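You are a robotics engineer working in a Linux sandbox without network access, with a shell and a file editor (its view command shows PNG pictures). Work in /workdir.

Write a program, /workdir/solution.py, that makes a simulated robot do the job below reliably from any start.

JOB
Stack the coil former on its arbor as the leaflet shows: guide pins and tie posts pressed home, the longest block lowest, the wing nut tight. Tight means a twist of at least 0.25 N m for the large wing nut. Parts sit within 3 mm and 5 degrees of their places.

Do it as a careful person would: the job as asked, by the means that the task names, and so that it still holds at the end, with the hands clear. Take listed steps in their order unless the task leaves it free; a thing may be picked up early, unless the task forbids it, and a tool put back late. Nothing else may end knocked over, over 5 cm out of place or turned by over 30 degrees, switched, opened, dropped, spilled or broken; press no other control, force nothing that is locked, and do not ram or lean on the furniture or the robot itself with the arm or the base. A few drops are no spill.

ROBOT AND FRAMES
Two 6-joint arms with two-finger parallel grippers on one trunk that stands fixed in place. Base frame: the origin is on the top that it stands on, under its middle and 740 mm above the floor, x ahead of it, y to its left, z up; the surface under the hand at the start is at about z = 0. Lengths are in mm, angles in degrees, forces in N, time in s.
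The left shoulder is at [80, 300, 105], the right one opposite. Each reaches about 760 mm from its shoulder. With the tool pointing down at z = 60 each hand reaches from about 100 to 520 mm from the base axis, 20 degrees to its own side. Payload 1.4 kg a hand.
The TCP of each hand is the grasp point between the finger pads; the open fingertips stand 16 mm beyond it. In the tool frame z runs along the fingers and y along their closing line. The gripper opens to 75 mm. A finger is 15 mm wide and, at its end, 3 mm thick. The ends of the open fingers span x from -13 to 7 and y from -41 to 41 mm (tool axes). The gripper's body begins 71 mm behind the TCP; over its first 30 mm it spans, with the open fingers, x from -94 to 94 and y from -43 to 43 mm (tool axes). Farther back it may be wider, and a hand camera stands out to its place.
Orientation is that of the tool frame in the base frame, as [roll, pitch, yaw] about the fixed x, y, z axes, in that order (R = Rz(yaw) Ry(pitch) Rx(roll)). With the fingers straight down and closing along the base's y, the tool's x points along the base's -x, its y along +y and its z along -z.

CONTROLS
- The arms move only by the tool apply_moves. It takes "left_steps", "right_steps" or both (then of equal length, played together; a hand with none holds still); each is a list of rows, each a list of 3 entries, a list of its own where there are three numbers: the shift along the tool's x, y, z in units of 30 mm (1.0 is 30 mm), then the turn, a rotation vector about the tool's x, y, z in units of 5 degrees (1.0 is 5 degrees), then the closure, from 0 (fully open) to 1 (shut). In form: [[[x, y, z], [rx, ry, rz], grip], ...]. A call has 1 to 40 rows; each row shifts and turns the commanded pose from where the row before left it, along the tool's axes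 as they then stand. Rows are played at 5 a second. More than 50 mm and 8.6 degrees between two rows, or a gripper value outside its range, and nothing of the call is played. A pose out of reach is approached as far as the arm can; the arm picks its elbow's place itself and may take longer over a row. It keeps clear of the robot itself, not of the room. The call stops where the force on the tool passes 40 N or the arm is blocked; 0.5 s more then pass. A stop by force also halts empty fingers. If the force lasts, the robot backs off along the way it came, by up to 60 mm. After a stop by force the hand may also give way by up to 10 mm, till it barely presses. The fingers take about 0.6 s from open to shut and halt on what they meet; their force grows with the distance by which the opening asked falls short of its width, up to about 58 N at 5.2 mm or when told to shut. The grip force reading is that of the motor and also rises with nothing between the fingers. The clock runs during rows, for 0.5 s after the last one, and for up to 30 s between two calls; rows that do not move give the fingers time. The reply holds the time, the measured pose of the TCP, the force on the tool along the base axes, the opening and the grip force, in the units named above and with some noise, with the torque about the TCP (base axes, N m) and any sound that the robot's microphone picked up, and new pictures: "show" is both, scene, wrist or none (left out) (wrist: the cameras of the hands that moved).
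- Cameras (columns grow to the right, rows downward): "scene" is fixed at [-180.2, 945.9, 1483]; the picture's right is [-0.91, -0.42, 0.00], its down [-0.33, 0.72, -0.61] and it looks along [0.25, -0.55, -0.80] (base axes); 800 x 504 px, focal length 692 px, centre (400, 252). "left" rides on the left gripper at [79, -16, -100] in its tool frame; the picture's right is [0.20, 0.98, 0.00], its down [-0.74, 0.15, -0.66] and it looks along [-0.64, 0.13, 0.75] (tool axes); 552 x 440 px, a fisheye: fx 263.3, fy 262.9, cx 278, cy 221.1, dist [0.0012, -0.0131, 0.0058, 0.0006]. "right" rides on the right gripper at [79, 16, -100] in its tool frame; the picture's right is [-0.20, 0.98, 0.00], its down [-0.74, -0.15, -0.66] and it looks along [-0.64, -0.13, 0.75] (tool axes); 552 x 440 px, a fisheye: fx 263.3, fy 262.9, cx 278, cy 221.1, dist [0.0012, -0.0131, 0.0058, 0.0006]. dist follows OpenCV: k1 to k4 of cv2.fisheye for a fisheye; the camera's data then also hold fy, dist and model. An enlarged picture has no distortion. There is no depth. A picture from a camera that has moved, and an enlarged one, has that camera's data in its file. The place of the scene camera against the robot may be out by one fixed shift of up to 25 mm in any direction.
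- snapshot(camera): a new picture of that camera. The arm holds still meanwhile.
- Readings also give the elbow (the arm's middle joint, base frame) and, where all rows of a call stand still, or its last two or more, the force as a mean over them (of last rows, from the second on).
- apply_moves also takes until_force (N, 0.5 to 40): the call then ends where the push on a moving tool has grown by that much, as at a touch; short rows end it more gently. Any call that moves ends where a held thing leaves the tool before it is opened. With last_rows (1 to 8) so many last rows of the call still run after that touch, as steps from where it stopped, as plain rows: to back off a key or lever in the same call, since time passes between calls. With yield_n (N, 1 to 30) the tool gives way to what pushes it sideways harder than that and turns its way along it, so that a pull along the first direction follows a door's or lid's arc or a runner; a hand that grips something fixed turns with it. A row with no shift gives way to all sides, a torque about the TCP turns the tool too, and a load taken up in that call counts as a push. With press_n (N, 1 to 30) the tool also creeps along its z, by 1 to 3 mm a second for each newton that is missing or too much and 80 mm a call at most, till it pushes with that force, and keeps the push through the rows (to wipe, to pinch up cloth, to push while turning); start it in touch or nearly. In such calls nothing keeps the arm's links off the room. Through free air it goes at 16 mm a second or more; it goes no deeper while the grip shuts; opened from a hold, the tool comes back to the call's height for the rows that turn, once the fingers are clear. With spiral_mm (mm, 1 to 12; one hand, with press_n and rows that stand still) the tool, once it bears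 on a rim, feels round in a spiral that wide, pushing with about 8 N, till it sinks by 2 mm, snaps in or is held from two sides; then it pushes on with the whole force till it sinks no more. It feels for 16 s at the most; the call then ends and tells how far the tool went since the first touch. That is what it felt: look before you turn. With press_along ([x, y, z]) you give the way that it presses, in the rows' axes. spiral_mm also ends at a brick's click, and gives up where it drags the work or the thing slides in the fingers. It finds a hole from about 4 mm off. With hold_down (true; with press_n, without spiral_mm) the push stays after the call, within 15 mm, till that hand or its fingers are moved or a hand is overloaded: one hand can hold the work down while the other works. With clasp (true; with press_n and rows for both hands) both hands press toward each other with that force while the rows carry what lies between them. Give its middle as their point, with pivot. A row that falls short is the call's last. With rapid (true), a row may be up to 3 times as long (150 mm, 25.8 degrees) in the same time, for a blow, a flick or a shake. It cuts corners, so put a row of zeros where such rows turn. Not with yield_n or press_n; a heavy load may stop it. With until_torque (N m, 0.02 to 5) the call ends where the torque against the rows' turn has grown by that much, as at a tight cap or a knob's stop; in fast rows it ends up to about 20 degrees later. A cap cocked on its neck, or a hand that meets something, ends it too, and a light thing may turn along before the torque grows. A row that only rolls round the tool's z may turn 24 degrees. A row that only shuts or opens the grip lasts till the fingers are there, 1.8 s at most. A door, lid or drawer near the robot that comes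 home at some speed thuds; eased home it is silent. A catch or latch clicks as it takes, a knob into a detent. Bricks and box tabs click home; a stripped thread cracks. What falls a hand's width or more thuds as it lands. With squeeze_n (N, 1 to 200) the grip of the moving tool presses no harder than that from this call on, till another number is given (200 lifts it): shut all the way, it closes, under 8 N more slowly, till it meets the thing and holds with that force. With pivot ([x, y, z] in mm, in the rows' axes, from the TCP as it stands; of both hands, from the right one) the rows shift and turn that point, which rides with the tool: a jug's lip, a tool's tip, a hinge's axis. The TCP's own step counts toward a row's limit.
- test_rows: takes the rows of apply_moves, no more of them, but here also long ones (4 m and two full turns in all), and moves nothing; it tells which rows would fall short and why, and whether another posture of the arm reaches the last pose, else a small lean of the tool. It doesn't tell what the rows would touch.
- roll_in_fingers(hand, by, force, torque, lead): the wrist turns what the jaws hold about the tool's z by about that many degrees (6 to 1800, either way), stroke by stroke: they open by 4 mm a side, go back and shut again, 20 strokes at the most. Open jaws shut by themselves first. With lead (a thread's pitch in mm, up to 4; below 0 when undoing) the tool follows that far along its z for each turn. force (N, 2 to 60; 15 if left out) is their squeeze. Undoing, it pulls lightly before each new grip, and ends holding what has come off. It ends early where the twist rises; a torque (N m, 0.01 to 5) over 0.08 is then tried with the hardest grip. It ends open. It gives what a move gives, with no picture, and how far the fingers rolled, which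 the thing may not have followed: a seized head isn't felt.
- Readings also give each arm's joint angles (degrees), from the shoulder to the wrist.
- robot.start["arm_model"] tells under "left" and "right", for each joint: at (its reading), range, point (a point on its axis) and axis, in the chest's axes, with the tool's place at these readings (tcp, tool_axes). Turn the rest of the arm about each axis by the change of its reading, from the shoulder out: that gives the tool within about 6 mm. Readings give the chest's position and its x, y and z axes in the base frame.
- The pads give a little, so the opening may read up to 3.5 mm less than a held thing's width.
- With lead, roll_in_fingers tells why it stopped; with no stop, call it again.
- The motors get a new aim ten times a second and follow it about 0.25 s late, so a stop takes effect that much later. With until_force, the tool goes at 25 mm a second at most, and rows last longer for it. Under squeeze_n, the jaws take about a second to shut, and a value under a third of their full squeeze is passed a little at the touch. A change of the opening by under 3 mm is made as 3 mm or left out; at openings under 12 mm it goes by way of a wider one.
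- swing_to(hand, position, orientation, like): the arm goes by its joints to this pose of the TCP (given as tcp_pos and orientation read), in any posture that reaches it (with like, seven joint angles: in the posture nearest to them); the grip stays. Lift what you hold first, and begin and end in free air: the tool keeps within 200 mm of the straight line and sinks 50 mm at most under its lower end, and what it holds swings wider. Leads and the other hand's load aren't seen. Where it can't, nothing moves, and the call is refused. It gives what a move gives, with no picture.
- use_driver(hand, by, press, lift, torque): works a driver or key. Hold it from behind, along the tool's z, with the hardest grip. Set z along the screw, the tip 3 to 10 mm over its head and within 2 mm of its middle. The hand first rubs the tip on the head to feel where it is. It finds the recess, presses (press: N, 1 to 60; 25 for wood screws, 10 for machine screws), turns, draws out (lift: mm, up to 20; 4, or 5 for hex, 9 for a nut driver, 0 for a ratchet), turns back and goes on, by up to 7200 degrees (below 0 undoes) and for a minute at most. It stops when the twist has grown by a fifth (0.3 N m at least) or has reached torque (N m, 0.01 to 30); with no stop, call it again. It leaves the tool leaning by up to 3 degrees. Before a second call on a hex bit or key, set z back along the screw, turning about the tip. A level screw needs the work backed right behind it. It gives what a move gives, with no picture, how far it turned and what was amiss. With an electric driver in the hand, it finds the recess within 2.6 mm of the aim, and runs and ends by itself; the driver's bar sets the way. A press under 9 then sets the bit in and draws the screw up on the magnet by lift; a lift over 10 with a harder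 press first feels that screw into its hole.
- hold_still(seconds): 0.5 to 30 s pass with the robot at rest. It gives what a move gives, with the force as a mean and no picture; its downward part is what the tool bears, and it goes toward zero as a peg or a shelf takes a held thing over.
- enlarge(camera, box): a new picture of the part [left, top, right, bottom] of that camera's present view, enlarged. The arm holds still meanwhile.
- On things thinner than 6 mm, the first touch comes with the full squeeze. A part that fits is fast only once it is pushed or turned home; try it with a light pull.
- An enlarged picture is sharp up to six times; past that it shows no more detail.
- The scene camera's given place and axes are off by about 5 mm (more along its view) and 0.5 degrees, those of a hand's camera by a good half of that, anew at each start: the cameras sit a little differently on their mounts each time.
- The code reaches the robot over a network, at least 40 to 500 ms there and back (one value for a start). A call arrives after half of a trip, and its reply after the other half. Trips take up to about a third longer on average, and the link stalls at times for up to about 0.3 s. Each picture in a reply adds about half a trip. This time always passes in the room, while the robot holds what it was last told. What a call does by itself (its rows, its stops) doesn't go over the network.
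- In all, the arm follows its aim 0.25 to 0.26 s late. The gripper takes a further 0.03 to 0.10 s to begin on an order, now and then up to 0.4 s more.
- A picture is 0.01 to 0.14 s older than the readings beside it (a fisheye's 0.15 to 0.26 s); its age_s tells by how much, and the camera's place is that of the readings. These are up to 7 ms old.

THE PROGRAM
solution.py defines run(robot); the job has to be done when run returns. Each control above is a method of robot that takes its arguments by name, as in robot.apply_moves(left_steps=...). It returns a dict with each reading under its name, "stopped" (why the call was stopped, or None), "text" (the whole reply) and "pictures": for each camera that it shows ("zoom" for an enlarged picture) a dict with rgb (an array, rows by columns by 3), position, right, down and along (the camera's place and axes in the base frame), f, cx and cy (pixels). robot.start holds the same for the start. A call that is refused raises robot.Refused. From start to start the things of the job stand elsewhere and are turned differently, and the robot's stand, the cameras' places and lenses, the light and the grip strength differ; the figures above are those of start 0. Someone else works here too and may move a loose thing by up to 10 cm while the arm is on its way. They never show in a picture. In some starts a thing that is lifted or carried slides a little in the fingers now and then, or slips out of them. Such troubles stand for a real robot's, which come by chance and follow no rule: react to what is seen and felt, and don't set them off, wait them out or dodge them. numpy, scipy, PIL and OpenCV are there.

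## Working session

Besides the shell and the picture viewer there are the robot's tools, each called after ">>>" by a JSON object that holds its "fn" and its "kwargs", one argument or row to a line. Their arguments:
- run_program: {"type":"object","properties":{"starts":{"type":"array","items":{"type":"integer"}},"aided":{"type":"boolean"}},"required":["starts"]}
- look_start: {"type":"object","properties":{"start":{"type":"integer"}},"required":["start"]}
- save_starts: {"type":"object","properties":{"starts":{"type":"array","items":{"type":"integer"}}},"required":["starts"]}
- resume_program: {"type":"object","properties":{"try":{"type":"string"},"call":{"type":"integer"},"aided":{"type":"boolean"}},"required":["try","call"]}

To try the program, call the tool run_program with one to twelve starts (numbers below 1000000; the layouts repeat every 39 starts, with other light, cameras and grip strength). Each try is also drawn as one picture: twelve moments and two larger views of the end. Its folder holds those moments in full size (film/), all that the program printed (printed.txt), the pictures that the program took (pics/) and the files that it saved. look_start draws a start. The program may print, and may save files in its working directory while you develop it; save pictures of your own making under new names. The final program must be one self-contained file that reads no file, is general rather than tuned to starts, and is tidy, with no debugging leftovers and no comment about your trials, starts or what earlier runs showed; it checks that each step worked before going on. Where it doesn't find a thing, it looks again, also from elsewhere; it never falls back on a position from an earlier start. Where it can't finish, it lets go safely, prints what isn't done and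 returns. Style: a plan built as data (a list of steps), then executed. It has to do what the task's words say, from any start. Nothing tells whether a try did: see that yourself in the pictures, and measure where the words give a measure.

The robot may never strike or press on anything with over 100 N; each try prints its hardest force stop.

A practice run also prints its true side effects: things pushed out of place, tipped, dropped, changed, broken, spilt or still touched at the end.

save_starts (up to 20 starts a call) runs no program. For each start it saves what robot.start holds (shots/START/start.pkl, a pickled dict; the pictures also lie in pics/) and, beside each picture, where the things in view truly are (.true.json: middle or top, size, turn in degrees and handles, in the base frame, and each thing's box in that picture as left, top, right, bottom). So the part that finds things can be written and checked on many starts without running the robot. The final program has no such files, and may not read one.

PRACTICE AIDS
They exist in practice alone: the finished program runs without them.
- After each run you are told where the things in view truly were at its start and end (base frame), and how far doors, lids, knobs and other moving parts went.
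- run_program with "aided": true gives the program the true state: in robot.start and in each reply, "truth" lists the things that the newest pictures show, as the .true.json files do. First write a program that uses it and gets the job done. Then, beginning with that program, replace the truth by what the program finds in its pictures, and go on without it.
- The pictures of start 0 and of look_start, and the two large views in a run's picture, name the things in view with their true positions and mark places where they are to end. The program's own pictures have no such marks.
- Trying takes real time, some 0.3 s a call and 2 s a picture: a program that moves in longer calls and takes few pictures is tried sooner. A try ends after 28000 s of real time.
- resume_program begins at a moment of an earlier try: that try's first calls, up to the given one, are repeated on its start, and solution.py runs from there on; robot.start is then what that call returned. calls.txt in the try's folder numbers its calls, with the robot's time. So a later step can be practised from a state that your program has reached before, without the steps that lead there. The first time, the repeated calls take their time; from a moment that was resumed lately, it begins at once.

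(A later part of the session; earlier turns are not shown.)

```bash
cd /workdir && cat src/40_hand.py src/50_vision.py
```

```text
# ------------------------------------------------------------------------------------------------------- hands

TRAVEL, CARRY, SLOW, GENTLE = 36.0, 26.0, 10.0, 6.5     # mm a row
WEIGHT = 0.6                                            # of a part, roughly


def camera_pose(picture):
    pose = shift(*picture["position"])
    axes = np.column_stack([picture["right"], picture["down"], picture["along"]])
    pose[:3, :3] = Rotation.from_matrix(axes).as_matrix()
    return pose


def strides(poses):
    """The size of each step between poses, in mm; a degree counts as five."""
    steps = untwist(inverse(poses[:-1]) @ poses[1:])
    return np.maximum(norm(steps[:, :3]), 5 * norm(steps[:, 3:]))


class Hand:
    """One arm, steered joint by joint so that friction and softness can be allowed for."""

    def __init__(self, robot, name):
        self.robot, self.name, self.side = robot, name, 1 if name == "left" else -1
        self.partner = None
        self.aim = None
        self.anchored = False                           # whether the aim is known to be the robot's commanded pose
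        self.barred = []                                # postures on the way to which the arm was stopped
        self.snapped = False                            # whether its load has been heard to snap home
        self.take(robot.start)
        self.first_picture = robot.start["pictures"][name]
        self.model = ArmModel(self.side, inverse(self.reading) @ camera_pose(self.first_picture))
        self.extra_trail = np.zeros((2, 6))             # what this arm has been seen to trail by beyond the rule
        self.closure = 0.0
        self.grip_is_due = False                        # whether the closure has yet to be sent
        grey = self.first_picture["rgb"][350:430, 210:310].mean((0, 1))                 # the gripper's own body
        self.balance = np.float32(grey.mean() / grey)
        self.held = None                                # the thing in the fingers
        self.hold = None                                # its pose in the tool frame

    def take(self, reply):
        self.reading = shift(*reply[self.name + "_tcp_pos"])
        self.reading[:3, :3] = Rotation.from_euler("xyz", reply[self.name + "_orientation"], degrees=True).as_matrix()
        self.opening = reply[self.name + "_grip_width"]
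        self.force = np.array(reply.get(self.name + "_mean force", reply[self.name + "_ft_force"]))
        self.torque = np.array(reply[self.name + "_torque"])
        for sound in re.findall("snap|pop", reply.get("heard") or ""):
            self.snapped = sound == "snap"
        joints = backward(self.reading, self.side)
        if np.isnan(joints).any():
            joints = np.delete(reply[self.name + "_joint angles"], 2)
        if self.aim is None:
            self.aim = joints
        self.joints = joints - BACKLASH * np.clip((self.aim - joints) / (0.5 * FRICTION), -1, 1)

    @property
    def pose(self):
        return self.model.tool(self.joints)

    @property
    def load(self):
        """The pose of the thing in the fingers."""
        return self.pose @ self.hold

    @property
    def has_dropped(self):
        return self.held is not None and self.opening < self.held.kind.width - 4.5

    @property
    def shape(self):
        return gripper(round(self.opening), self.side)

    def anchor(self):
        """Tell the arm to stay where it is; rows count from the commanded pose, and after this that is known."""
        pose = self.reading
        self.aim = backward(pose, self.side)
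        angles = Rotation.from_matrix(pose[:3, :3]).as_euler("xyz", degrees=True)
        self.anchored = False
        with contextlib.suppress(self.robot.Refused):
            self.take(self.robot.swing_to(hand=self.name, position=where(pose).tolist(), orientation=angles.tolist()))
            self.anchored = True

    def call(self, control, **arguments):
        try:
            return getattr(self.robot, control)(**arguments)
        except self.robot.Refused as refusal:
            raise Setback(f"{control} was refused: {refusal}") from refusal

    def play(self, aims, rest=2, **options):
        """Send these joint aims as rows, after the grip if that is due, and then some rows of rest."""
        aims = np.vstack([self.aim, *aims])
        parts = np.ceil(strides(forward(aims, self.side)) / (123 if options.get("rapid") else 41)).clip(1).astype(int)
        aims = [a + (b - a) * (n + 1) / count for a, b, count in zip(aims, aims[1:], parts) for n in range(count)]
        aims = [self.aim] * self.grip_is_due + aims + aims[-1:] * rest
        for first in range(0, len(aims), 40):
            poses = forward([self.aim] + aims[first:first + 40], self.side)
            steps = untwist(inverse(poses[:-1]) @ poses[1:])
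            rows = [[(step[:3] / 30).tolist(), (step[3:] / 5).tolist(), self.closure] for step in steps]
            reply = self.call("apply_moves", **{self.name + "_steps": rows}, show="none", **options)
            self.aim, self.grip_is_due = aims[first + len(rows) - 1], False
            self.take(reply)
            if "out of reach" in reply["text"]:
                self.barred.append(aims[-1])
            if reply["stopped"] or "out of reach" in reply["text"]:
                self.anchor()
                self.partner.anchor()                   # a stop resets the commanded pose of both arms
                raise Setback(f"the {self.name} arm was stopped: {reply['stopped'] or 'out of reach'}")

    def follow(self, path, pace=TRAVEL, free=True, strain=0.0, **options):
        """Go through these joint angles, easing in and out.

        Each joint is aimed past its place by what it trails, and by the strain where the tool is to push meanwhile.
        """
        path = np.vstack([self.joints, *path])
        path = np.vstack([np.linspace(a, b, 6)[:-1] for a, b in zip(path, path[1:])] + [path[-1]])
        length = np.concatenate([[0], np.cumsum(strides(forward(path, self.side)))]) + 1e-6 * np.arange(len(path))
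        count = math.ceil(length[-1] / pace) + 2
        speed = np.minimum(np.minimum(np.arange(count) + 1, count - np.arange(count)), 3)
        marks = np.cumsum(speed) / speed.sum() * length[-1]
        places = np.column_stack([np.interp(marks, length, column) for column in path.T])
        aims, aim, reached, way = [], self.aim, self.joints, np.zeros(6)
        for place in places:
            moves = abs(place - reached) > np.where(way * (place - reached) > 0, 0, 0.1)
            way = np.where(moves, np.sign(place - reached), way)
            aim = np.where(moves, place + np.where(way > 0, *self.trail(place)), aim)
            reached = np.where(moves, place, reached)
            aims.append(aim + strain)
        self.play(aims, **options)
        if free:
            self.learn_trail(way * (abs(places[-1] - places[max(-4, -count)]) > 0.5))

    def trail(self, joints):
        lift = (0, 0, WEIGHT if self.held else 0)
        return (trailing(joints, self.side) + self.extra_trail
                + deflection(joints, self.side, lift, where(forward(joints, self.side))))

    def learn_trail(self, way):
        misses = self.aim - self.joints - self.trail(self.joints)
        if abs(misses).min(0).max() > 3:
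            self.barred.append(self.aim)
            self.anchor()
            raise Setback(f"the {self.name} arm did not get where it was sent")
        self.extra_trail += 0.15 * (way == [[1], [-1]]) * misses.clip(-0.4, 0.4)

    def relax(self):
        """Take the aims back toward the joints, till the arm would not spring anywhere if it came free."""
        for _ in range(4):
            upper, lower = self.trail(self.joints)
            strain = self.aim - self.joints
            if np.maximum(strain - upper, lower - strain).max() < 0.7:
                return
            self.ease_to(self.joints + strain.clip(0.6 * lower, 0.6 * upper))

    def ease_to(self, aim):
        self.play(np.linspace(self.aim, aim, 2 + int(abs(aim - self.aim).max() / 2.5))[1:], rest=1)

    def line(self, *poses, pace=SLOW, **options):
        """Go straight from one pose of the tool to the next."""
        poses = np.array([self.pose, *poses])
        path = self.model.joints(np.vstack([between(a, b, np.linspace(0, 1, 2 + int(length / 15))[1:])
                                            for a, b, length in zip(poses, poses[1:], strides(poses))]))
        if leeway(path).min() < -3:
            raise Setback(f"the {self.name} arm cannot reach so far")
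        self.follow(path.clip(LOWEST, HIGHEST), pace, **options)

    def push(self, pose, force, point):
        """Aim at a pose of the tool, and so far past it that it pushes there with this force at a point."""
        if strides(np.array([self.pose, pose]))[0] > 50:
            raise Setback(f"the {self.name} hand is not where it should push")
        aim = self.model.joints(pose) + deflection(self.joints, self.side, force, point)
        self.ease_to(aim.clip(LOWEST + 1, HIGHEST - 1))

    def prepare_grip(self, opening):
        """Have the fingers go to this opening as the next move begins."""
        closure = float(np.clip(1 - opening / OPEN, 0, 1))
        if closure != self.closure:
            if opening:
                self.relax()
            self.closure, self.opening, self.grip_is_due = closure, max(self.opening, opening), True

    def grip(self, opening):
        self.prepare_grip(opening)
        self.play([self.aim], rest=1)

    def picture(self, zoom=None):
        if zoom is None:
            return self.call("snapshot", camera=self.name)["pictures"][self.name]
        return self.call("enlarge", camera=self.name, box=zoom)["pictures"]["zoom"]


# ------------------------------------------------------------------------------------------------------ seeing

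FIELD_OF_VIEW = 59.5                    # from the axis to the rim of the lens


@dataclass
class Fit:
    """A shape fitted to edges.  What the edges alone tell about a further motion is rows @ motion = values."""
    pose: np.ndarray
    support: float                      # the share of the expected edges that is there
    seen: float                         # the share of the outline that is in view
    rows: np.ndarray = None
    values: np.ndarray = None


def best_of(fits):
    return max(fits, key=lambda found: found.support, default=Fit(np.eye(4), 0.0, 0.0))


class View:
    """A hand camera's picture, with the camera's pose and the joint angles at which it was taken."""

    def __init__(self, hand, picture):
        self.hand, self.picture = hand, picture
        self.joints, self.gripper = hand.joints, gripper(round(hand.opening))
        self.pose = hand.model.camera(hand.joints)
        self.doubt = np.zeros((6, 6))                   # the covariance of that pose, where it matters
        self.image = cv2.GaussianBlur(picture["rgb"].astype(np.float32) * hand.balance, (0, 0), 0.7)

    @property
    def eye(self):
        return where(self.pose)

    @property
    def tool(self):
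        return self.pose @ inverse(self.hand.model.lens())

    def pixels(self, points):
        picture, local = self.picture, carry(inverse(self.pose), points)
        if picture.get("model") == "fisheye":
            radius = norm(local[..., :2]) + 1e-9
            angle = np.arctan2(radius, local[..., Z])
            scale = angle * np.polyval([*picture["dist"][::-1], 1], np.minimum(angle, 1.3) ** 2) / radius
        else:
            scale = 1 / np.maximum(local[..., Z], 1)
        focal = [picture["f"], picture.get("fy", picture["f"])]
        return local[..., :2] * scale[..., None] * focal + [picture["cx"], picture["cy"]]

    def frames(self, points):
        """Which points fall inside the picture."""
        pixels, size = self.pixels(points), np.array(self.image.shape[1::-1])
        ahead = unit(points - self.eye) @ self.pose[:3, Z] > math.cos(FIELD_OF_VIEW * RAD)
        return ahead & ((pixels > 3) & (pixels < size - 4)).all(-1)

    def with_gripper(self, blockers):
        """Blockers are (shape, pose, allowance); None stands for none, not even the camera's own gripper."""
        return [] if blockers is None else [(self.gripper, self.tool, 1.0), *blockers]

    def shows(self, points, blockers):
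        """Which points are in plain view."""
        shown = self.frames(points)
        for shape, pose, grow in self.with_gripper(blockers):
            back = inverse(pose)
            shown[shown] = ~shape.hides(carry(back, self.eye), carry(back, points[shown]), grow)
        return shown

    def cover(self, blockers):
        """A mask of the pixels that the gripper and the blockers take up."""
        mask = np.zeros(self.image.shape[:2], np.float32)
        for shape, pose, _ in self.with_gripper(blockers):
            for hull in shape.hulls:
                corners = carry(pose, hull.points[hull.vertices])
                points = np.linspace(corners, corners[:, None], 5).reshape(-1, 3) if len(corners) < 20 else corners
                points = points[unit(points - self.eye) @ self.pose[:3, Z] > 0.1]
                if len(points) > 2:
                    cv2.fillConvexPoly(mask, cv2.convexHull(self.pixels(points).astype(np.int32)), 1)
        return cv2.dilate(mask, np.ones((5, 5)))

    def sample(self, image, pixels):
        """The image's values at pixels that are given as a table of (column, row)."""
        return cv2.remap(image, pixels.astype(np.float32), None, cv2.INTER_LINEAR, borderMode=cv2.BORDER_CONSTANT)

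    def grain(self):
        """The direction of the edge at each pixel, as cosine and sine of twice its angle; zero where there is none."""
        dx, dy = (cv2.Sobel(self.image, cv2.CV_32F, *order, scale=1 / 8) for order in ((1, 0), (0, 1)))
        xx, xy, yy = ((a * b).sum(2) for a, b in ((dx, dx), (dx, dy), (dy, dy)))
        return np.dstack([xx - yy, 2 * xy]) / (xx + yy + 5 ** 2)[..., None]

    def expect(self, shape, pose, blockers):
        """The shape's edge points that should show, their pixels and normals, and their share of the outline."""
        edges = shape.outline(carry(inverse(pose), self.eye))
        shown = self.shows(carry(pose, edges[:, 0]), blockers)
        points, directions = edges[shown, 0], edges[shown, 1]
        pixels = self.pixels(carry(pose, points))
        along = unit(self.pixels(carry(pose, points + 0.1 * directions)) - pixels)
        return points, pixels, along[:, ::-1] * [1, -1], shown.sum() / max(len(shown), 1)

    def agreement(self, pixels, normals, shifts=np.zeros((1, 2))):
        """How well the picture's edges run like the expected ones, for each shift of them and each point."""
        twice = np.column_stack([normals[:, 0] ** 2 - normals[:, 1] ** 2, 2 * normals[:, 0] * normals[:, 1]])
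        return (self.sample(self.grain, pixels + shifts[:, None]) * twice).sum(-1)

    def nearest_edges(self, pixels, normals, reach):
        """How far along its normal each pixel is from an edge; not a number where none is within reach."""
        steps = np.arange(-reach - 1, reach + 1.01, 0.5)
        line = pixels[:, None] + steps[:, None] * normals[:, None]
        aside = normals[:, None, ::-1] * [1, -1]
        profile = sum(self.sample(self.image, line + k * aside) for k in (-1, 0, 1)) / 3
        slope, steps = norm(profile[:, 2:] - profile[:, :-2]), steps[2:-2]
        before, here, after = slope[:, :-2], slope[:, 1:-1], slope[:, 2:]
        peaks = (here >= after) & (here > before) & (here > 4)
        rating = peaks * np.minimum(here, 20 + 0.15 * here) * np.exp(-0.5 * (steps / (0.8 * reach)) ** 2)
        best = np.arange(len(pixels)), rating.argmax(1)
        fine = 0.25 * (before - after)[best] / np.minimum((before - 2 * here + after)[best], -1e-6)
        return np.where(peaks[best], steps[best[1]] + fine, np.nan)

    def rate_shifts(self, shape, pose, reach, blockers):
        """How well the shape fits when it is shifted by up to reach mm across the picture.

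        Returns three axes, the last of them along the line of sight, and a square table over the first two.
        """
        points, pixels, normals, seen = self.expect(shape, pose, blockers)
        if len(points) < 15:
            return None
        middle = carry(pose, points.mean(0))
        axes = np.linalg.svd([middle - self.eye])[2][::-1]
        scale = self.pixels(middle + axes[:2]) - self.pixels(middle)
        steps = np.linspace(-reach, reach, 2 * min(math.ceil(reach * norm(scale).max() / 1.5), 22) + 1)
        thin = slice(None, None, 1 + len(pixels) // 200)
        ratings = self.agreement(pixels[thin], normals[thin], np.column_stack(grid(steps, steps)) @ scale).mean(1)
        return axes, ratings.reshape(len(steps), -1) * min(1, 0.4 + 0.8 * seen)


def align(shape, guesses, reach, views, blockers=()):
    """Shift each guess by up to reach mm to where it fits the views best; best guesses first."""
    rated = []
    for guess in guesses:
        tables = list(filter(None, (view.rate_shifts(shape, guess, reach, blockers) for view in views)))
        if tables:
            steps = np.linspace(-reach, reach, len(tables[0][1]))
            moves = np.column_stack(grid(steps, steps, steps if tables[1:] else 0)) @ tables[0][0]
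            ratings = -0.05 * norm(moves) / reach
            for axes, table in tables:
                cells = np.rint((axes[:2] @ moves.T / reach + 1).clip(0, 2) * (len(table) // 2)).astype(int)
                ratings += table[tuple(cells)]
            rated.append((ratings.max(), shift(*moves[ratings.argmax()]) @ guess))
    return [guess for _, guess in sorted(rated, key=lambda entry: -entry[0])]


def fit(shape, start, frame, spread, views, blockers=(), reaches=(6, 4, 3, 2, 2), guess=None):
    """Fit a shape to the edges in the views.

    It is expected at start, give or take the spread: shifts along and turns about the axes of the frame.
    The search begins at the guess.
    """
    back = inverse(frame)
    motion = np.zeros(6) if guess is None else untwist(back @ guess @ inverse(start) @ frame)
    placed = lambda: frame @ twist(motion) @ back @ start
    for reach in reaches:
        matches, supported, seen = [], [], []
        for view in views:
            points, pixels, normals, share = view.expect(shape, placed(), blockers)
            seen.append(share)
            if len(points) >= 8:
                offsets = view.nearest_edges(pixels, normals, reach)
                supported.append(np.mean((abs(offsets) < 1) & (view.agreement(pixels, normals)[0] > 0.25)))
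                found = np.isfinite(offsets)
                matches.append((view, points[found], normals[found], ((pixels * normals).sum(1) + offsets)[found]))
        if not matches:
            return Fit(start, 0.0, 0.0)
        for _ in range(3):
            rows, misses = [], []
            for view, points, normals, targets in matches:
                points = carry(placed(), points)
                probes = points + np.vstack([np.zeros(3), 0.01 * frame[:3, :3].T])[:, None]
                places = (view.pixels(probes) * normals).sum(-1)
                slopes = (places[1:] - places[0]).T / 0.01
                miss = targets - places[0]
                weight = 2 * min(1, 8 / math.sqrt(len(miss) + 1)) / np.hypot(1, miss / (0.2 * reach))
                levers = carry(back, points) - motion[:3]
                rows.append(weight[:, None] * np.hstack([slopes, np.cross(levers, slopes) * RAD]))
                misses.append(weight * miss)
            rows = np.vstack(rows)
            values = np.concatenate(misses) + rows @ motion
            motion = np.linalg.solve(rows.T @ rows + np.diag(1 / np.square(spread)), rows.T @ values)
    return Fit(placed(), np.mean(np.sqrt(supported)) ** 2, max(seen), rows, values - rows @ motion)


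def join(shape, start, frame, spread, views, guesses, reach, blockers):
    """Fit a shape in each view on its own, and weigh together the fits that agree best; a view may be left out."""
    prior, choices = np.diag(1 / np.square(spread)), []
    for view in views:
        loose = np.sqrt(np.square(spread) + view.doubt.diagonal())
        choices.append([(0.3, np.zeros((6, 6)), np.zeros(6))])
        for guess in align(shape, guesses, reach, [view], blockers)[:5]:
            found = fit(shape, start, frame, loose, [view], blockers, guess=guess)
            if found.support > 0.3:
                weight = found.rows.T @ found.rows
                choices[-1].append((0.3 + (found.support - 0.3) * min(1, 2.5 * found.seen),
                                    np.linalg.solve(np.eye(6) + weight @ view.doubt, weight),
                                    untwist(inverse(frame) @ found.pose @ inverse(start) @ frame)))
    joined = []
    for choice in itertools.product(*choices):
        supports, weights, motions = map(np.array, zip(*choice))
        motion = np.linalg.solve(prior + weights.sum(0), np.einsum("nij,nj->i", weights, motions))
        strain = np.einsum("ni,nij,nj", motions - motion, weights, motions - motion) + motion @ prior @ motion
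        joined.append(Fit(frame @ twist(motion) @ inverse(frame) @ start, supports.mean() - strain / 400, 1.0))
    return best_of(joined)


class Calibration:
    """Works out both arms' errors, and the arbor's place, from all sightings of the arbor and of the fingers."""

    NOISE = np.array([0.25] * 3 + [0.08] * 3)           # of a camera's pose, beyond what the arm's model explains

    def __init__(self, hands, arbor):
        self.hands, self.arbor = hands, arbor
        self.sightings = {hand: [] for hand in hands}

    def add(self, view, found, of_arbor=True):
        """Keep a fit that was made in the camera's frame."""
        basis, rows = np.linalg.qr(found.rows)
        damping = inverse(np.linalg.cholesky(np.eye(6) + (rows * self.NOISE ** 2) @ rows.T))
        self.sightings[view.hand].append((view.joints, of_arbor, inverse(found.pose) @ view.pose,
                                          damping @ rows, damping @ basis.T @ found.values))

    def misses(self, hand, errors, arbor):
        """For each set of errors and each sighting, how far they disagree."""
        joints, of_arbor, seen, rows, values = map(np.array, zip(*self.sightings[hand]))
        errors = errors[:, None]
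        expected = np.where(of_arbor[:, None, None], inverse(hand.model.camera(joints, errors)) @ arbor[:, None],
                            inverse(hand.model.lens(errors)))
        return (rows @ untwist(expected @ seen)[..., None])[..., 0] - values

    def solve(self, rounds=2, freedom=100.0):
        """Improve the errors; the arbor's place may change by about so much with them."""
        size = len(ArmModel.SPREAD)
        probes = 1e-3 * np.vstack([np.zeros(size + 3), np.eye(size + 3)])
        level = lambda moves: shift(moves[..., 0], moves[..., 1]) @ self.arbor.pose @ turn(Z, moves[..., 2])
        for _ in range(rounds):
            spread = np.concatenate([ArmModel.SPREAD, ArmModel.SPREAD, [freedom] * 3])
            rows = [np.diag(1 / spread)]
            values = [-np.concatenate([hand.model.errors for hand in self.hands] + [np.zeros(3)]) / spread]
            for n, hand in enumerate(self.hands):
                if self.sightings[hand]:
                    misses = self.misses(hand, hand.model.errors + probes[:, :size], level(probes[:, size:]))
                    lengths = norm(misses[0])
                    misses /= np.hypot(1, lengths / max(4, 2 * np.median(lengths)))[:, None]
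                    block = np.zeros((misses[0].size, len(spread)))
                    block[:, np.r_[n * size:(n + 1) * size, -3:0]] = (misses[1:] - misses[0]).reshape(size + 3, -1).T
                    rows.append(block / 1e-3)
                    values.append(-misses[0].ravel())
            step = np.linalg.lstsq(np.vstack(rows), np.concatenate(values), rcond=None)[0]
            for n, hand in enumerate(self.hands):
                hand.model.errors = hand.model.errors + step[n * size:(n + 1) * size]
            self.arbor.pose = level(step[-3:])
```

```bash
cd /workdir && cat src/55_things.py src/60_space.py src/65_search.py
```

```text
# ------------------------------------------------------------------------------------------------------ things

TINTS = {       # about 1 on a thing of that colour and 0 on the table, whatever the brightness
    "red": lambda r, g, b: (r - g - np.maximum(g - b, 0)) / (r + g) / 0.12,
    "yellow": lambda r, g, b: (np.minimum(r, g) - b) / (g + b) / 0.15,
    "green": lambda r, g, b: (g - np.maximum(r, b)) / (g + b) / 0.1,
    "blue": lambda r, g, b: ((b - r) / (b + r) - 0.15) / 0.3,
    "grey": lambda r, g, b: 1.3 - np.maximum(abs(b - r), abs(g - r)) / (b + r) / 0.1,
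}


@dataclass(eq=False)
class Kind:
    """A sort of thing.  Its frame has z up as it stands in the finished former, and the origin at its foot."""
    name: str
    shape: Shape
    tint: str = "grey"
    rests: list = field(default_factory=lambda: [np.eye(4)])    # how it lies on the table, over the origin
    period: int = 180                   # the turn after which it looks the same as it lies
    width: float = 0.0                  # between the pads
    grips: list = ()                    # poses of the tool in its frame
    spin: int = 180                     # the step in which a grip may go round it
    chords: list = ()                   # where else it can be lifted: (point, turn from crosswise, width)

    @property
    def long_axis(self):
        return X if self.spin == 180 else Z


@dataclass(eq=False)
class Thing:
    kind: Kind
    pose: np.ndarray = None             # None while its place isn't known
    placed: bool = False

    @property
    def middle(self):
        return carry(self.pose, self.kind.shape.middle)


def bottom(kind, pose):
    return carry(pose, kind.shape.corners)[:, Z].min()


def surface(bodies):
    return np.vstack([carry(pose, shape.cloud) for shape, pose, _ in bodies])


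def resting(shape, tilt):
    """The pose in which a shape, tilted so, lies on the table over the origin."""
    middle = carry(tilt, shape.middle)
    return shift(-middle[X], -middle[Y], -carry(tilt, shape.corners)[:, Z].min()) @ tilt


def pinch(lean, depth):
    """A leaning tool whose pads are centred on the origin and reach so far below it."""
    tool = tool_pose(0, lean)
    rim = carry(tool, [(9, 0, -45), (7, 0, 16), (-4, 0, 16), (-26, 0, -13)])
    low = rim[:, Z].argmin()
    ends = [np.interp(rim[low, Z] + depth, side[:, Z], side[:, X]) for side in (rim[low::-1], rim[low:])]
    return shift(-np.mean(ends), 0, -rim[low, Z] - depth) @ tool


def lying_grips(height, depth, tilts):
    """Grips on a turned piece that lies on its side, with the fingers tilted toward its foot."""
    return [shift(z=height) @ turn(Y, -90) @ turn(Z, heading) @ pinch(sign * tilt, depth)
            for tilt in tilts for heading, sign in ((180, 1), (0, -1))]


def flat(name, tint, size, radius, bores, offsets):
    holes = [(x, z, bores[x != 0]) for x in (-20, 0, 20) for z in (0, size[Z])]
    grips = [shift(x, 0, size[Z] / 2) @ pinch(lean, 4) for x in offsets for lean in (-30, -15, 0, 15, 25, 30, 35, 40)]
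    chords = [((x * (size[X] / 2 - radius), 0, size[Z] / 2), 0, size[Y]) for x in (-1, 0, 1)]
    return Kind(name, Shape([slab(*size[:2], radius, 0, size[Z])], holes), tint, width=size[Y], grips=grips, chords=chords)


def block(colour, tint, length, width):
    reach = (length - width) / 2 - 6
    return flat(colour + " block", tint, (length, width, 12), 0.465 * width, (10.8, 7), (-reach, 0, reach))


BASE_TOP, SHAFT = 48.0, 120.0
ARBOR = Kind("arbor", Shape([slab(166, 56, 20, -14, 0), lathe((5, 0), (5, SHAFT - 1), (4, SHAFT))],
                            [(x, 0, 6.15) for x in (-70, -20, 20, 70)], step=4, spacing=4), rests=[shift(z=BASE_TOP)])
PLATE = flat("plate", "red", (116, 56, 5), 24, (11, 7.2), (-15, 0, 15))
PLATE.rests = [shift(z=14), shift()]
RED, YELLOW, GREEN = block("red", "red", 100, 44), block("yellow", "yellow", 90, 40), block("green", "green", 80, 36)
BLUE, WHITE = block("blue", "blue", 70, 32), block("white", "grey", 60, 28)

PIN = Kind("guide pin", Shape([lathe((1.75, 0), (3, 1.25), (3, 106.75), (1.75, 108))], spacing=3), width=6, spin=15)
PIN.rests = [resting(PIN.shape, turn(Y, 90))]
PIN.grips = [shift(z=height) @ tool_pose(0, lean) @ shift(z=-5) for height in (80, 96) for lean in range(-30, 61, 10)]
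PIN.grips += lying_grips(90, 2.5, (-30, 0, 20, 30, 40))
PIN.chords = [((0, 0, z), 0, 6) for z in (15, 54, 93)]

POST = Kind("tie post", Shape([lathe((1.7, 0), (3, 1.3), (3, 10)), lathe((6.5, 10), (6.5, 22), (4.5, 24)),
                               lathe((4.5, 24), (4.5, 29)), lathe((4.5, 29), (6.5, 31), (6.5, 39), (5.5, 40))],
                              step=1.5, spacing=3), "yellow", period=360, width=13, spin=15)
POST.rests = [resting(POST.shape, turn(Y, 90))]
POST.grips = lying_grips(34, 5, (-40, -20, 0, 10, 20, 25, 30, 35, 40))
POST.chords = [((0, 0, 16), 0, 13), ((0, 0, 34), 0, 13)] + [((0, y, 20), 90, 40) for y in (0, -3.5, 3.5)]

WING = [(8, 13), (16, 16), (25, 25.6), (25, 34), (21.3, 36), (15.4, 35.7), (6.8, 22.6)]
NUT = Kind("wing nut", Shape([lathe((12.5, 0), (12.5, 12)), lathe((9.6, 12), (9.6, 23))]
                             + [np.array([[s * r, y, z] for r, z in WING for y in (-1.5, 1.5)]) for s in (1, -1)],
                             [(0, z, 11.8) for z in (0, 23)], step=1.5, spacing=3), period=360, width=25, spin=15)
NUT.rests = [resting(NUT.shape, turn(Y, tilt) @ turn(Z, spin)) for tilt, spin in ((103, 90), (91, 67), (91, 113), (0, 0))]
NUT.grips = lying_grips(4, 6, (-40, -25, -10, 0, 10, 20, 30, 40)) + [shift(z=8) @ pinch(lean, 6) for lean in (20, 35)]
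NUT.chords = [((0, 0, 5), 0, 25)]

PIN_BLOCK = Kind("pin block", Shape([box((-42.5, 42.5), (-20, 20), (0, 30))], [(x, 30, 7) for x in (-25, 25)]), "yellow")
POST_BLOCK = Kind("post block", Shape([box((-45, 45), (-20, 20), (0, 16))], [(x, 16, 7) for x in (-25, 25)]), "yellow")
RIBS = Kind("plate's rest", Shape([box((-70, 70), (-44, 44), (-14, -8))]
                                  + [box((x - 3, x + 3), (-44, 44), (-8, 0)) for x in (-29, 29)]))
SOCKET = Kind("socket", Shape([box((-46, 46), (-41, 41), (-48, -14)), box((-70, 70), (-20, 20), (-48, -40))], spacing=6))
LEAFLET = Kind("leaflet", Shape([box((0, 1), (-212, 212), (0, 297))], step=8, spacing=10))
BENCH = np.array([(-450, -612), (395, 612)])            # its corners, from the arbor; walls stand ahead and right


@functools.lru_cache(maxsize=None)
def assembled(*parts):
    """The shape of the arbor with parts on it, each given as (kind, x, height)."""
    return Shape([hull.points + (x, 0, z) for kind, x, z in ((ARBOR, 0, 0), *parts) for hull in kind.shape.hulls],
                 ARBOR.shape.holes, step=4)


LOOKALIKES = (PIN_BLOCK, POST_BLOCK, YELLOW)
LOOSE = {PLATE: 6, PIN_BLOCK: 1, POST_BLOCK: 1, RED: 1, YELLOW: 1, GREEN: 1, BLUE: 1, WHITE: 1, NUT: 1, POST: 2, PIN: 2}


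# ---------------------------------------------------------------------------------------------- room to move in

MARGIN = 16.0                           # kept from everything while travelling
REST = np.array([0, -35, 105, 75, 90, 0.0])             # joint angles of an arm that waits
MAST = where(shift(-15, 0, np.arange(30, 800, 40)))
STANDS = box((60,), (-300, 300), (20, 60))
FEET = box((30, 90), np.outer((1, -1), np.arange(205, 400, 38)).ravel(), (0,))


class Space:
    """What one hand has to keep clear of, with the other arm as it stands or at each of the given joint angles."""

    def __init__(self, world, hand, without=(), others=None, floor=None):
        self.hand, self.bench = hand, world.bench
        self.floor = world.floor if floor is None else floor
        other = hand.partner
        others = np.atleast_2d(other.joints if others is None else others)
        carried = np.vstack([other.shape.cloud] + ([carry(other.hold, other.held.kind.shape.cloud)] if other.held else []))
        points = np.vstack([surface(world.bodies(without))] + [carry(tool, carried) for tool in other.model.tool(others)])
        self.points = points[points[:, Z] > (floor or 0) + 4]
        self.tall = points[points[:, Z] > 28][::3]
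        self.balls = np.vstack([*arm_balls(others, other.side), MAST])
        self.other_as_read = np.vstack([carry(tool, gripper(OPEN, other.side).cloud[::6]) for tool in forward(others, other.side)])

    def clearance(self, joints, opening, load=None):
        """The smallest gap round the arm at these joint angles; a load is (shape, pose in the tool frame)."""
        hand = self.hand
        tool = hand.model.tool(joints)
        shape = gripper(round(opening), hand.side)
        corners = carry(tool, shape.corners)
        arm = arm_balls(joints, hand.side)
        body, arm = np.vstack([self.balls, STANDS, arm[:8]]), arm[4:]
        heights = corners[:, Z] - self.floor
        gaps = [np.where(shape.corners[:, Z] > 0, 8 + 3 * heights, heights - 2).min(),     # fingertips may graze
                arm[:, Z].min() - ARM_RADIUS - self.floor, self.bench[1, X] - corners[:, X].max(),
                min(corners[:, Y].min(), arm[:, Y].min() - ARM_RADIUS) - self.bench[0, Y],
                cdist(arm, self.tall).min(initial=999) - ARM_RADIUS, cdist(arm, self.balls).min() - 2 * ARM_RADIUS - 10]
        for piece, pose in [(shape, tool)] + ([(load[0], tool @ load[1])] if load else []):
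            back = inverse(pose)
            near = self.points[norm(self.points - carry(pose, piece.middle)) < piece.radius + 30]
            gaps += [piece.distance(carry(back, near)).min(initial=99), piece.distance(carry(back, body)).min() - 45]
        if load:
            gaps.append(carry(tool @ load[1], load[0].corners)[:, Z].min())
        return min(*gaps, self.allowance(joints, body))

    def allowance(self, joints, body):
        """The gap to where the robot may itself stop the hand, which it reckons as open and by its readings.

        It often allows less, so the gap falls off slowly below 8 mm.
        """
        shape, back = gripper(OPEN, self.hand.side), inverse(forward(joints, self.hand.side))
        gap = min(shape.distance(carry(back, np.vstack([body, FEET]))).min() - 55,
                  shape.distance(carry(back, self.other_as_read)).min() - 32)
        return min([8 + max(gap, gap / 3)] + [3 * abs(joints - posture).max() - 12 for posture in self.hand.barred])

    def route(self, goal):
        """Joint angles to go through on the way to the goal: the shortest free way over lifted and random postures."""
        hand = self.hand
        random = np.random.default_rng(0)
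        ends = np.array([hand.joints, goal])
        tools = hand.model.tool(ends)
        lifts = [ends + [0, shoulder, elbow, 0, 0, 0] for shoulder, elbow in ((-5, 0), (-8, -5), (-20, 5), (-20, -15), (-35, 5))]
        lifts += [hand.model.joints(lifted) for by in (30, 70) for lifted in (shift(z=by) @ tools, tools @ shift(z=-by))]
        for margin, count in ((MARGIN, 60), (0.7 * MARGIN, 150), (0.4 * MARGIN, 300)):
            scattered = (hand.joints + random.uniform(-0.2, 1.2, (count, 6)).clip(0, 1) * (goal - hand.joints)
                         + random.normal([0, -18, -5, 0, 0, 0], [15, 12, 15, 15, 10, 15], (count, 6)))
            nodes = np.vstack([*lifts, REST, scattered])
            way = self.shortest_way(np.vstack([ends, nodes[leeway(nodes) > 3]]), margin, random)
            if way is not None:
                return way
        raise Setback(f"the {hand.name} arm finds no free way")

    def shortest_way(self, nodes, margin, random):
        """From the first of these postures to the second; near those two, the gap may be as small as it is there."""
        hand = self.hand
        load = hand.held and (hand.held.kind.shape, hand.hold)
        ends = [(where(forward(end, hand.side)), self.clearance(end, hand.opening, load)) for end in nodes[:2]]

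        def is_free(joints):
            tip = where(forward(joints, hand.side))
            need = min([margin] + [gap - 1 + margin / 80 * norm(tip - place) for place, gap in ends])
            return self.clearance(joints, hand.opening, load) >= need

        def is_open(a, b):
            count = math.ceil(strides(forward(np.linspace(a, b, 5), hand.side)).sum() / margin)
            return all(is_free(a + (b - a) * part) for part in random.permutation(np.linspace(0, 1, count + 1)))

        lengths, checked = cdist(nodes, nodes) + 10, set()
        while True:
            distance, after = dijkstra(lengths, indices=1, return_predecessors=True)
            if np.isinf(distance[0]):
                return None
            way = [0]
            while way[-1] != 1:
                way.append(after[way[-1]])
            for a, b in zip(way, way[1:]):
                if (a, b) not in checked and not is_open(nodes[a], nodes[b]):
                    blocked = slice(None) if b > 1 and not is_free(nodes[b]) else a
                    lengths[blocked, b] = lengths[b, blocked] = np.inf
                    break
                checked.add((a, b))
            else:
                return nodes[way[1:]]

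    def vantage(self, target, distances, cost, blockers=()):
        """Joint angles from which the camera has the target in view, if possible past the blockers.

        cost(joints, sight) rates the candidates; sight is the direction from the camera to the target.
        """
        hand = self.hand
        heading, lean, roll, aside, distance = grid(np.arange(0, 360, 15), np.arange(-30, 91, 10), (-25, 0, 25),
                                                    (-15, 0, 15), distances)
        tools, lens = tool_pose(heading, lean, roll), hand.model.lens()
        sight = (tools @ lens @ turn(Y, aside) @ turn(X, 22))[:, :3, Z]
        eyes = target - distance[:, None] * sight
        tools = shift(*(eyes - where(tools @ lens)).T) @ tools
        joints = hand.model.joints(tools)
        lowest = (tools[:, Z, :3] @ gripper(OPEN, hand.side).corners.T).min(1) + tools[:, Z, 3]
        possible = np.flatnonzero((leeway(joints) > 5) & (lowest > self.floor + MARGIN))
        costs = (cost(joints, sight) + abs(aside) / 5)[possible]
        for shape, pose, grow in blockers:
            back = inverse(pose)
            costs += 100 * shape.hides(carry(back, target), carry(back, eyes[possible]), grow)
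        for n in possible[np.argsort(costs)][:2500]:
            if self.clearance(joints[n], OPEN) > MARGIN + 4:
                return joints[n]
        raise Setback(f"the {hand.name} arm finds no place to look from")

    def best_way(self, tools, moves, opening, bonus=0.0, to_beat=-np.inf):
        """Of these tool poses, the one with the most room after each of the moves; as (rating, index or None)."""
        joints = self.hand.model.joints(moves[:, None] @ tools)
        room = leeway(joints).min(0)
        ratings = np.where(room > 3, np.minimum(room, 15) + bonus, -np.inf)
        best = (to_beat, None)
        for n in np.argsort(-ratings):
            if ratings[n] <= best[0]:
                break
            gap = 8.0
            for posture in joints[:, n]:
                gap = min(gap, self.clearance(posture, opening)) if gap >= 2 else gap
            if gap >= 2 and ratings[n] + 3 * (gap - 8) > best[0]:
                best = (ratings[n] + 3 * (gap - 8), n)
        return best


# --------------------------------------------------------------------------------------------- finding things

LYING = (5, 5, 1.2, 0.8, 0.8, 7)        # how far a thing that lies on the table may be from a guess
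LEANING = (8, 8, 8, 10, 10, 10)         # and one that has fallen onto something


def tint_of(kind, colours):
    return TINTS[kind.tint](*np.moveaxis(colours + 8, -1, 0))


def looks_like(kind, view, pose, blockers):
    """How much of its tint the picture has where a thing of this kind would be."""
    shape = kind.shape
    points = shape.cloud[~shape.hides(carry(inverse(pose), view.eye), shape.cloud, -0.3)]
    points = carry(pose, points)
    points = points[view.shows(points, blockers)]
    return np.median(tint_of(kind, view.sample(view.image, view.pixels(points)[None]))) if len(points) else 0.0


@functools.lru_cache(maxsize=None)
def footprints(kind, cell):
    """Filters that answer to the kind's outline on a map with cells of this size, for a ring of turns."""
    half = int((kind.shape.radius + 14) / cell)
    filters = {}
    for yaw in range(0, 180, 15):
        inside = np.zeros((2 * half + 1,) * 2, np.uint8)
        for hull in kind.shape.hulls:
            corners = carry(turn(Z, yaw) @ kind.rests[0], hull.points)[:, :2] / cell + half
            cv2.fillConvexPoly(inside, cv2.convexHull(corners.round().astype(np.int32)), 1)
        away = cv2.distanceTransform(1 - inside, cv2.DIST_L2, 3) * cell
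        around = (away > 4) & (away < 13)
        filters[yaw] = np.float32(inside / inside.sum() - around / around.sum())
    return filters


def blobs(kind, view, cover, height, bench):
    """Places and turns at which a map of the table at this height shows the kind's colour and outline."""
    cell = 2.5
    x, y = np.meshgrid(*(np.arange(max(view.eye[axis] - 400, low), min(view.eye[axis] + 400, high), cell)
                         for axis, (low, high) in enumerate(bench.T)))
    points = np.stack([x, y, np.full(x.shape, height)], -1)
    pixels = view.pixels(points)
    usable = view.frames(points) & (unit(view.eye - points)[..., Z] > 0.4) & (view.sample(cover, pixels) < 0.1)
    tints = np.float32(tint_of(kind, view.sample(view.image, pixels)).clip(0, 1) * usable)
    filters = footprints(kind, cell)
    answers = np.array([cv2.filter2D(tints, -1, kernel, borderType=cv2.BORDER_CONSTANT) for kernel in filters.values()])
    best = answers.max(0) * usable
    while best.max() > 0.2:
        at = np.unravel_index(best.argmax(), best.shape)
        yield x[at], y[at], list(filters)[answers[(slice(None), *at)].argmax()]
        best[np.hypot(x - x[at], y - y[at]) < 0.8 * kind.shape.radius] = 0


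def best_fit(kind, view, guesses, reach, spreads, blockers, tries=3):
    """The best supported fit that starts from one of the guesses; a later spread has to fit clearly better."""
    starts, best = [], best_of([])
    for pose in align(kind.shape, guesses, reach, [view], blockers)[:tries]:
        middle = carry(pose, kind.shape.middle)
        guess = min(guesses, key=lambda guess: 1e4 * abs(guess - pose)[:3, :3].sum()
                    + abs(where(guess - pose) @ unit(carry(guess, kind.shape.middle) - view.eye)))
        slide = (middle - view.eye) * (carry(guess, kind.shape.middle) - middle)[Z] / (middle - view.eye)[Z]
        starts.append((shift(*slide) @ pose, shift(*middle + slide)))
    for n, spread in enumerate(spreads):
        found = best_of(fit(kind.shape, *start, spread, [view], blockers) for start in starts)
        if found.support > best.support + 0.12 * n:
            best = found
        if best.support > 0.7:
            break
    return best


def guesses_at(kind, place, yaw=None):
    """Poses of a thing that lies on this place, turned about so or in any way."""
    if yaw is None or kind is NUT:
        yaws = range(0, kind.period, 15)
    else:
        yaws = [yaw + half + off for half in range(0, kind.period, 180) for off in (-7, 0, 7)]
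    return [shift(*place) @ turn(Z, each) @ rest for rest in kind.rests for each in yaws]


def face_height(kind):
    """The height above the table of what a camera mostly sees of a lying thing."""
    top = carry(kind.rests[0], kind.shape.hulls[0].points)[:, Z].max()
    return top if kind.rests[0][Z, Z] > 0.9 else top / 2


def search(kind, view, blockers, bench, count, spread=LYING):
    """Fits for the likeliest places of this kind on the bare table; at most so many places are tried."""
    for x, y, yaw in itertools.islice(blobs(kind, view, view.cover(blockers), face_height(kind), bench), count):
        yield best_fit(kind, view, guesses_at(kind, (x, y), yaw), 12, [spread], blockers)


def search_fallen(kind, view, blockers, bench, below):
    """Fits for a thing that may also lie on the tray or on other things: below where it fell, or by its colour."""
    points = surface(blockers)
    cover = view.cover([body for body in blockers if body[0] is not RIBS.shape])
    coloured = itertools.islice(blobs(kind, view, cover, face_height(kind), bench), 2)
    for *place, reach in [(*below[:2], 45), *((x, y, 25) for x, y, _ in coloured)]:
        heights = points[(norm(points[:, :2] - place) < kind.shape.radius) & (points[:, Z] < 55), Z]
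        levels = np.unique(np.percentile([0, *heights], (0, 70, 100)) // 4.5) * 4.5
        ray = (view.eye - (*place, 0)) / view.eye[Z]
        guesses = [guess for level in levels for guess in guesses_at(kind, (*place, 0) + level * ray)]
        yield best_fit(kind, view, guesses, reach, [LYING, LEANING], blockers, 5)
```

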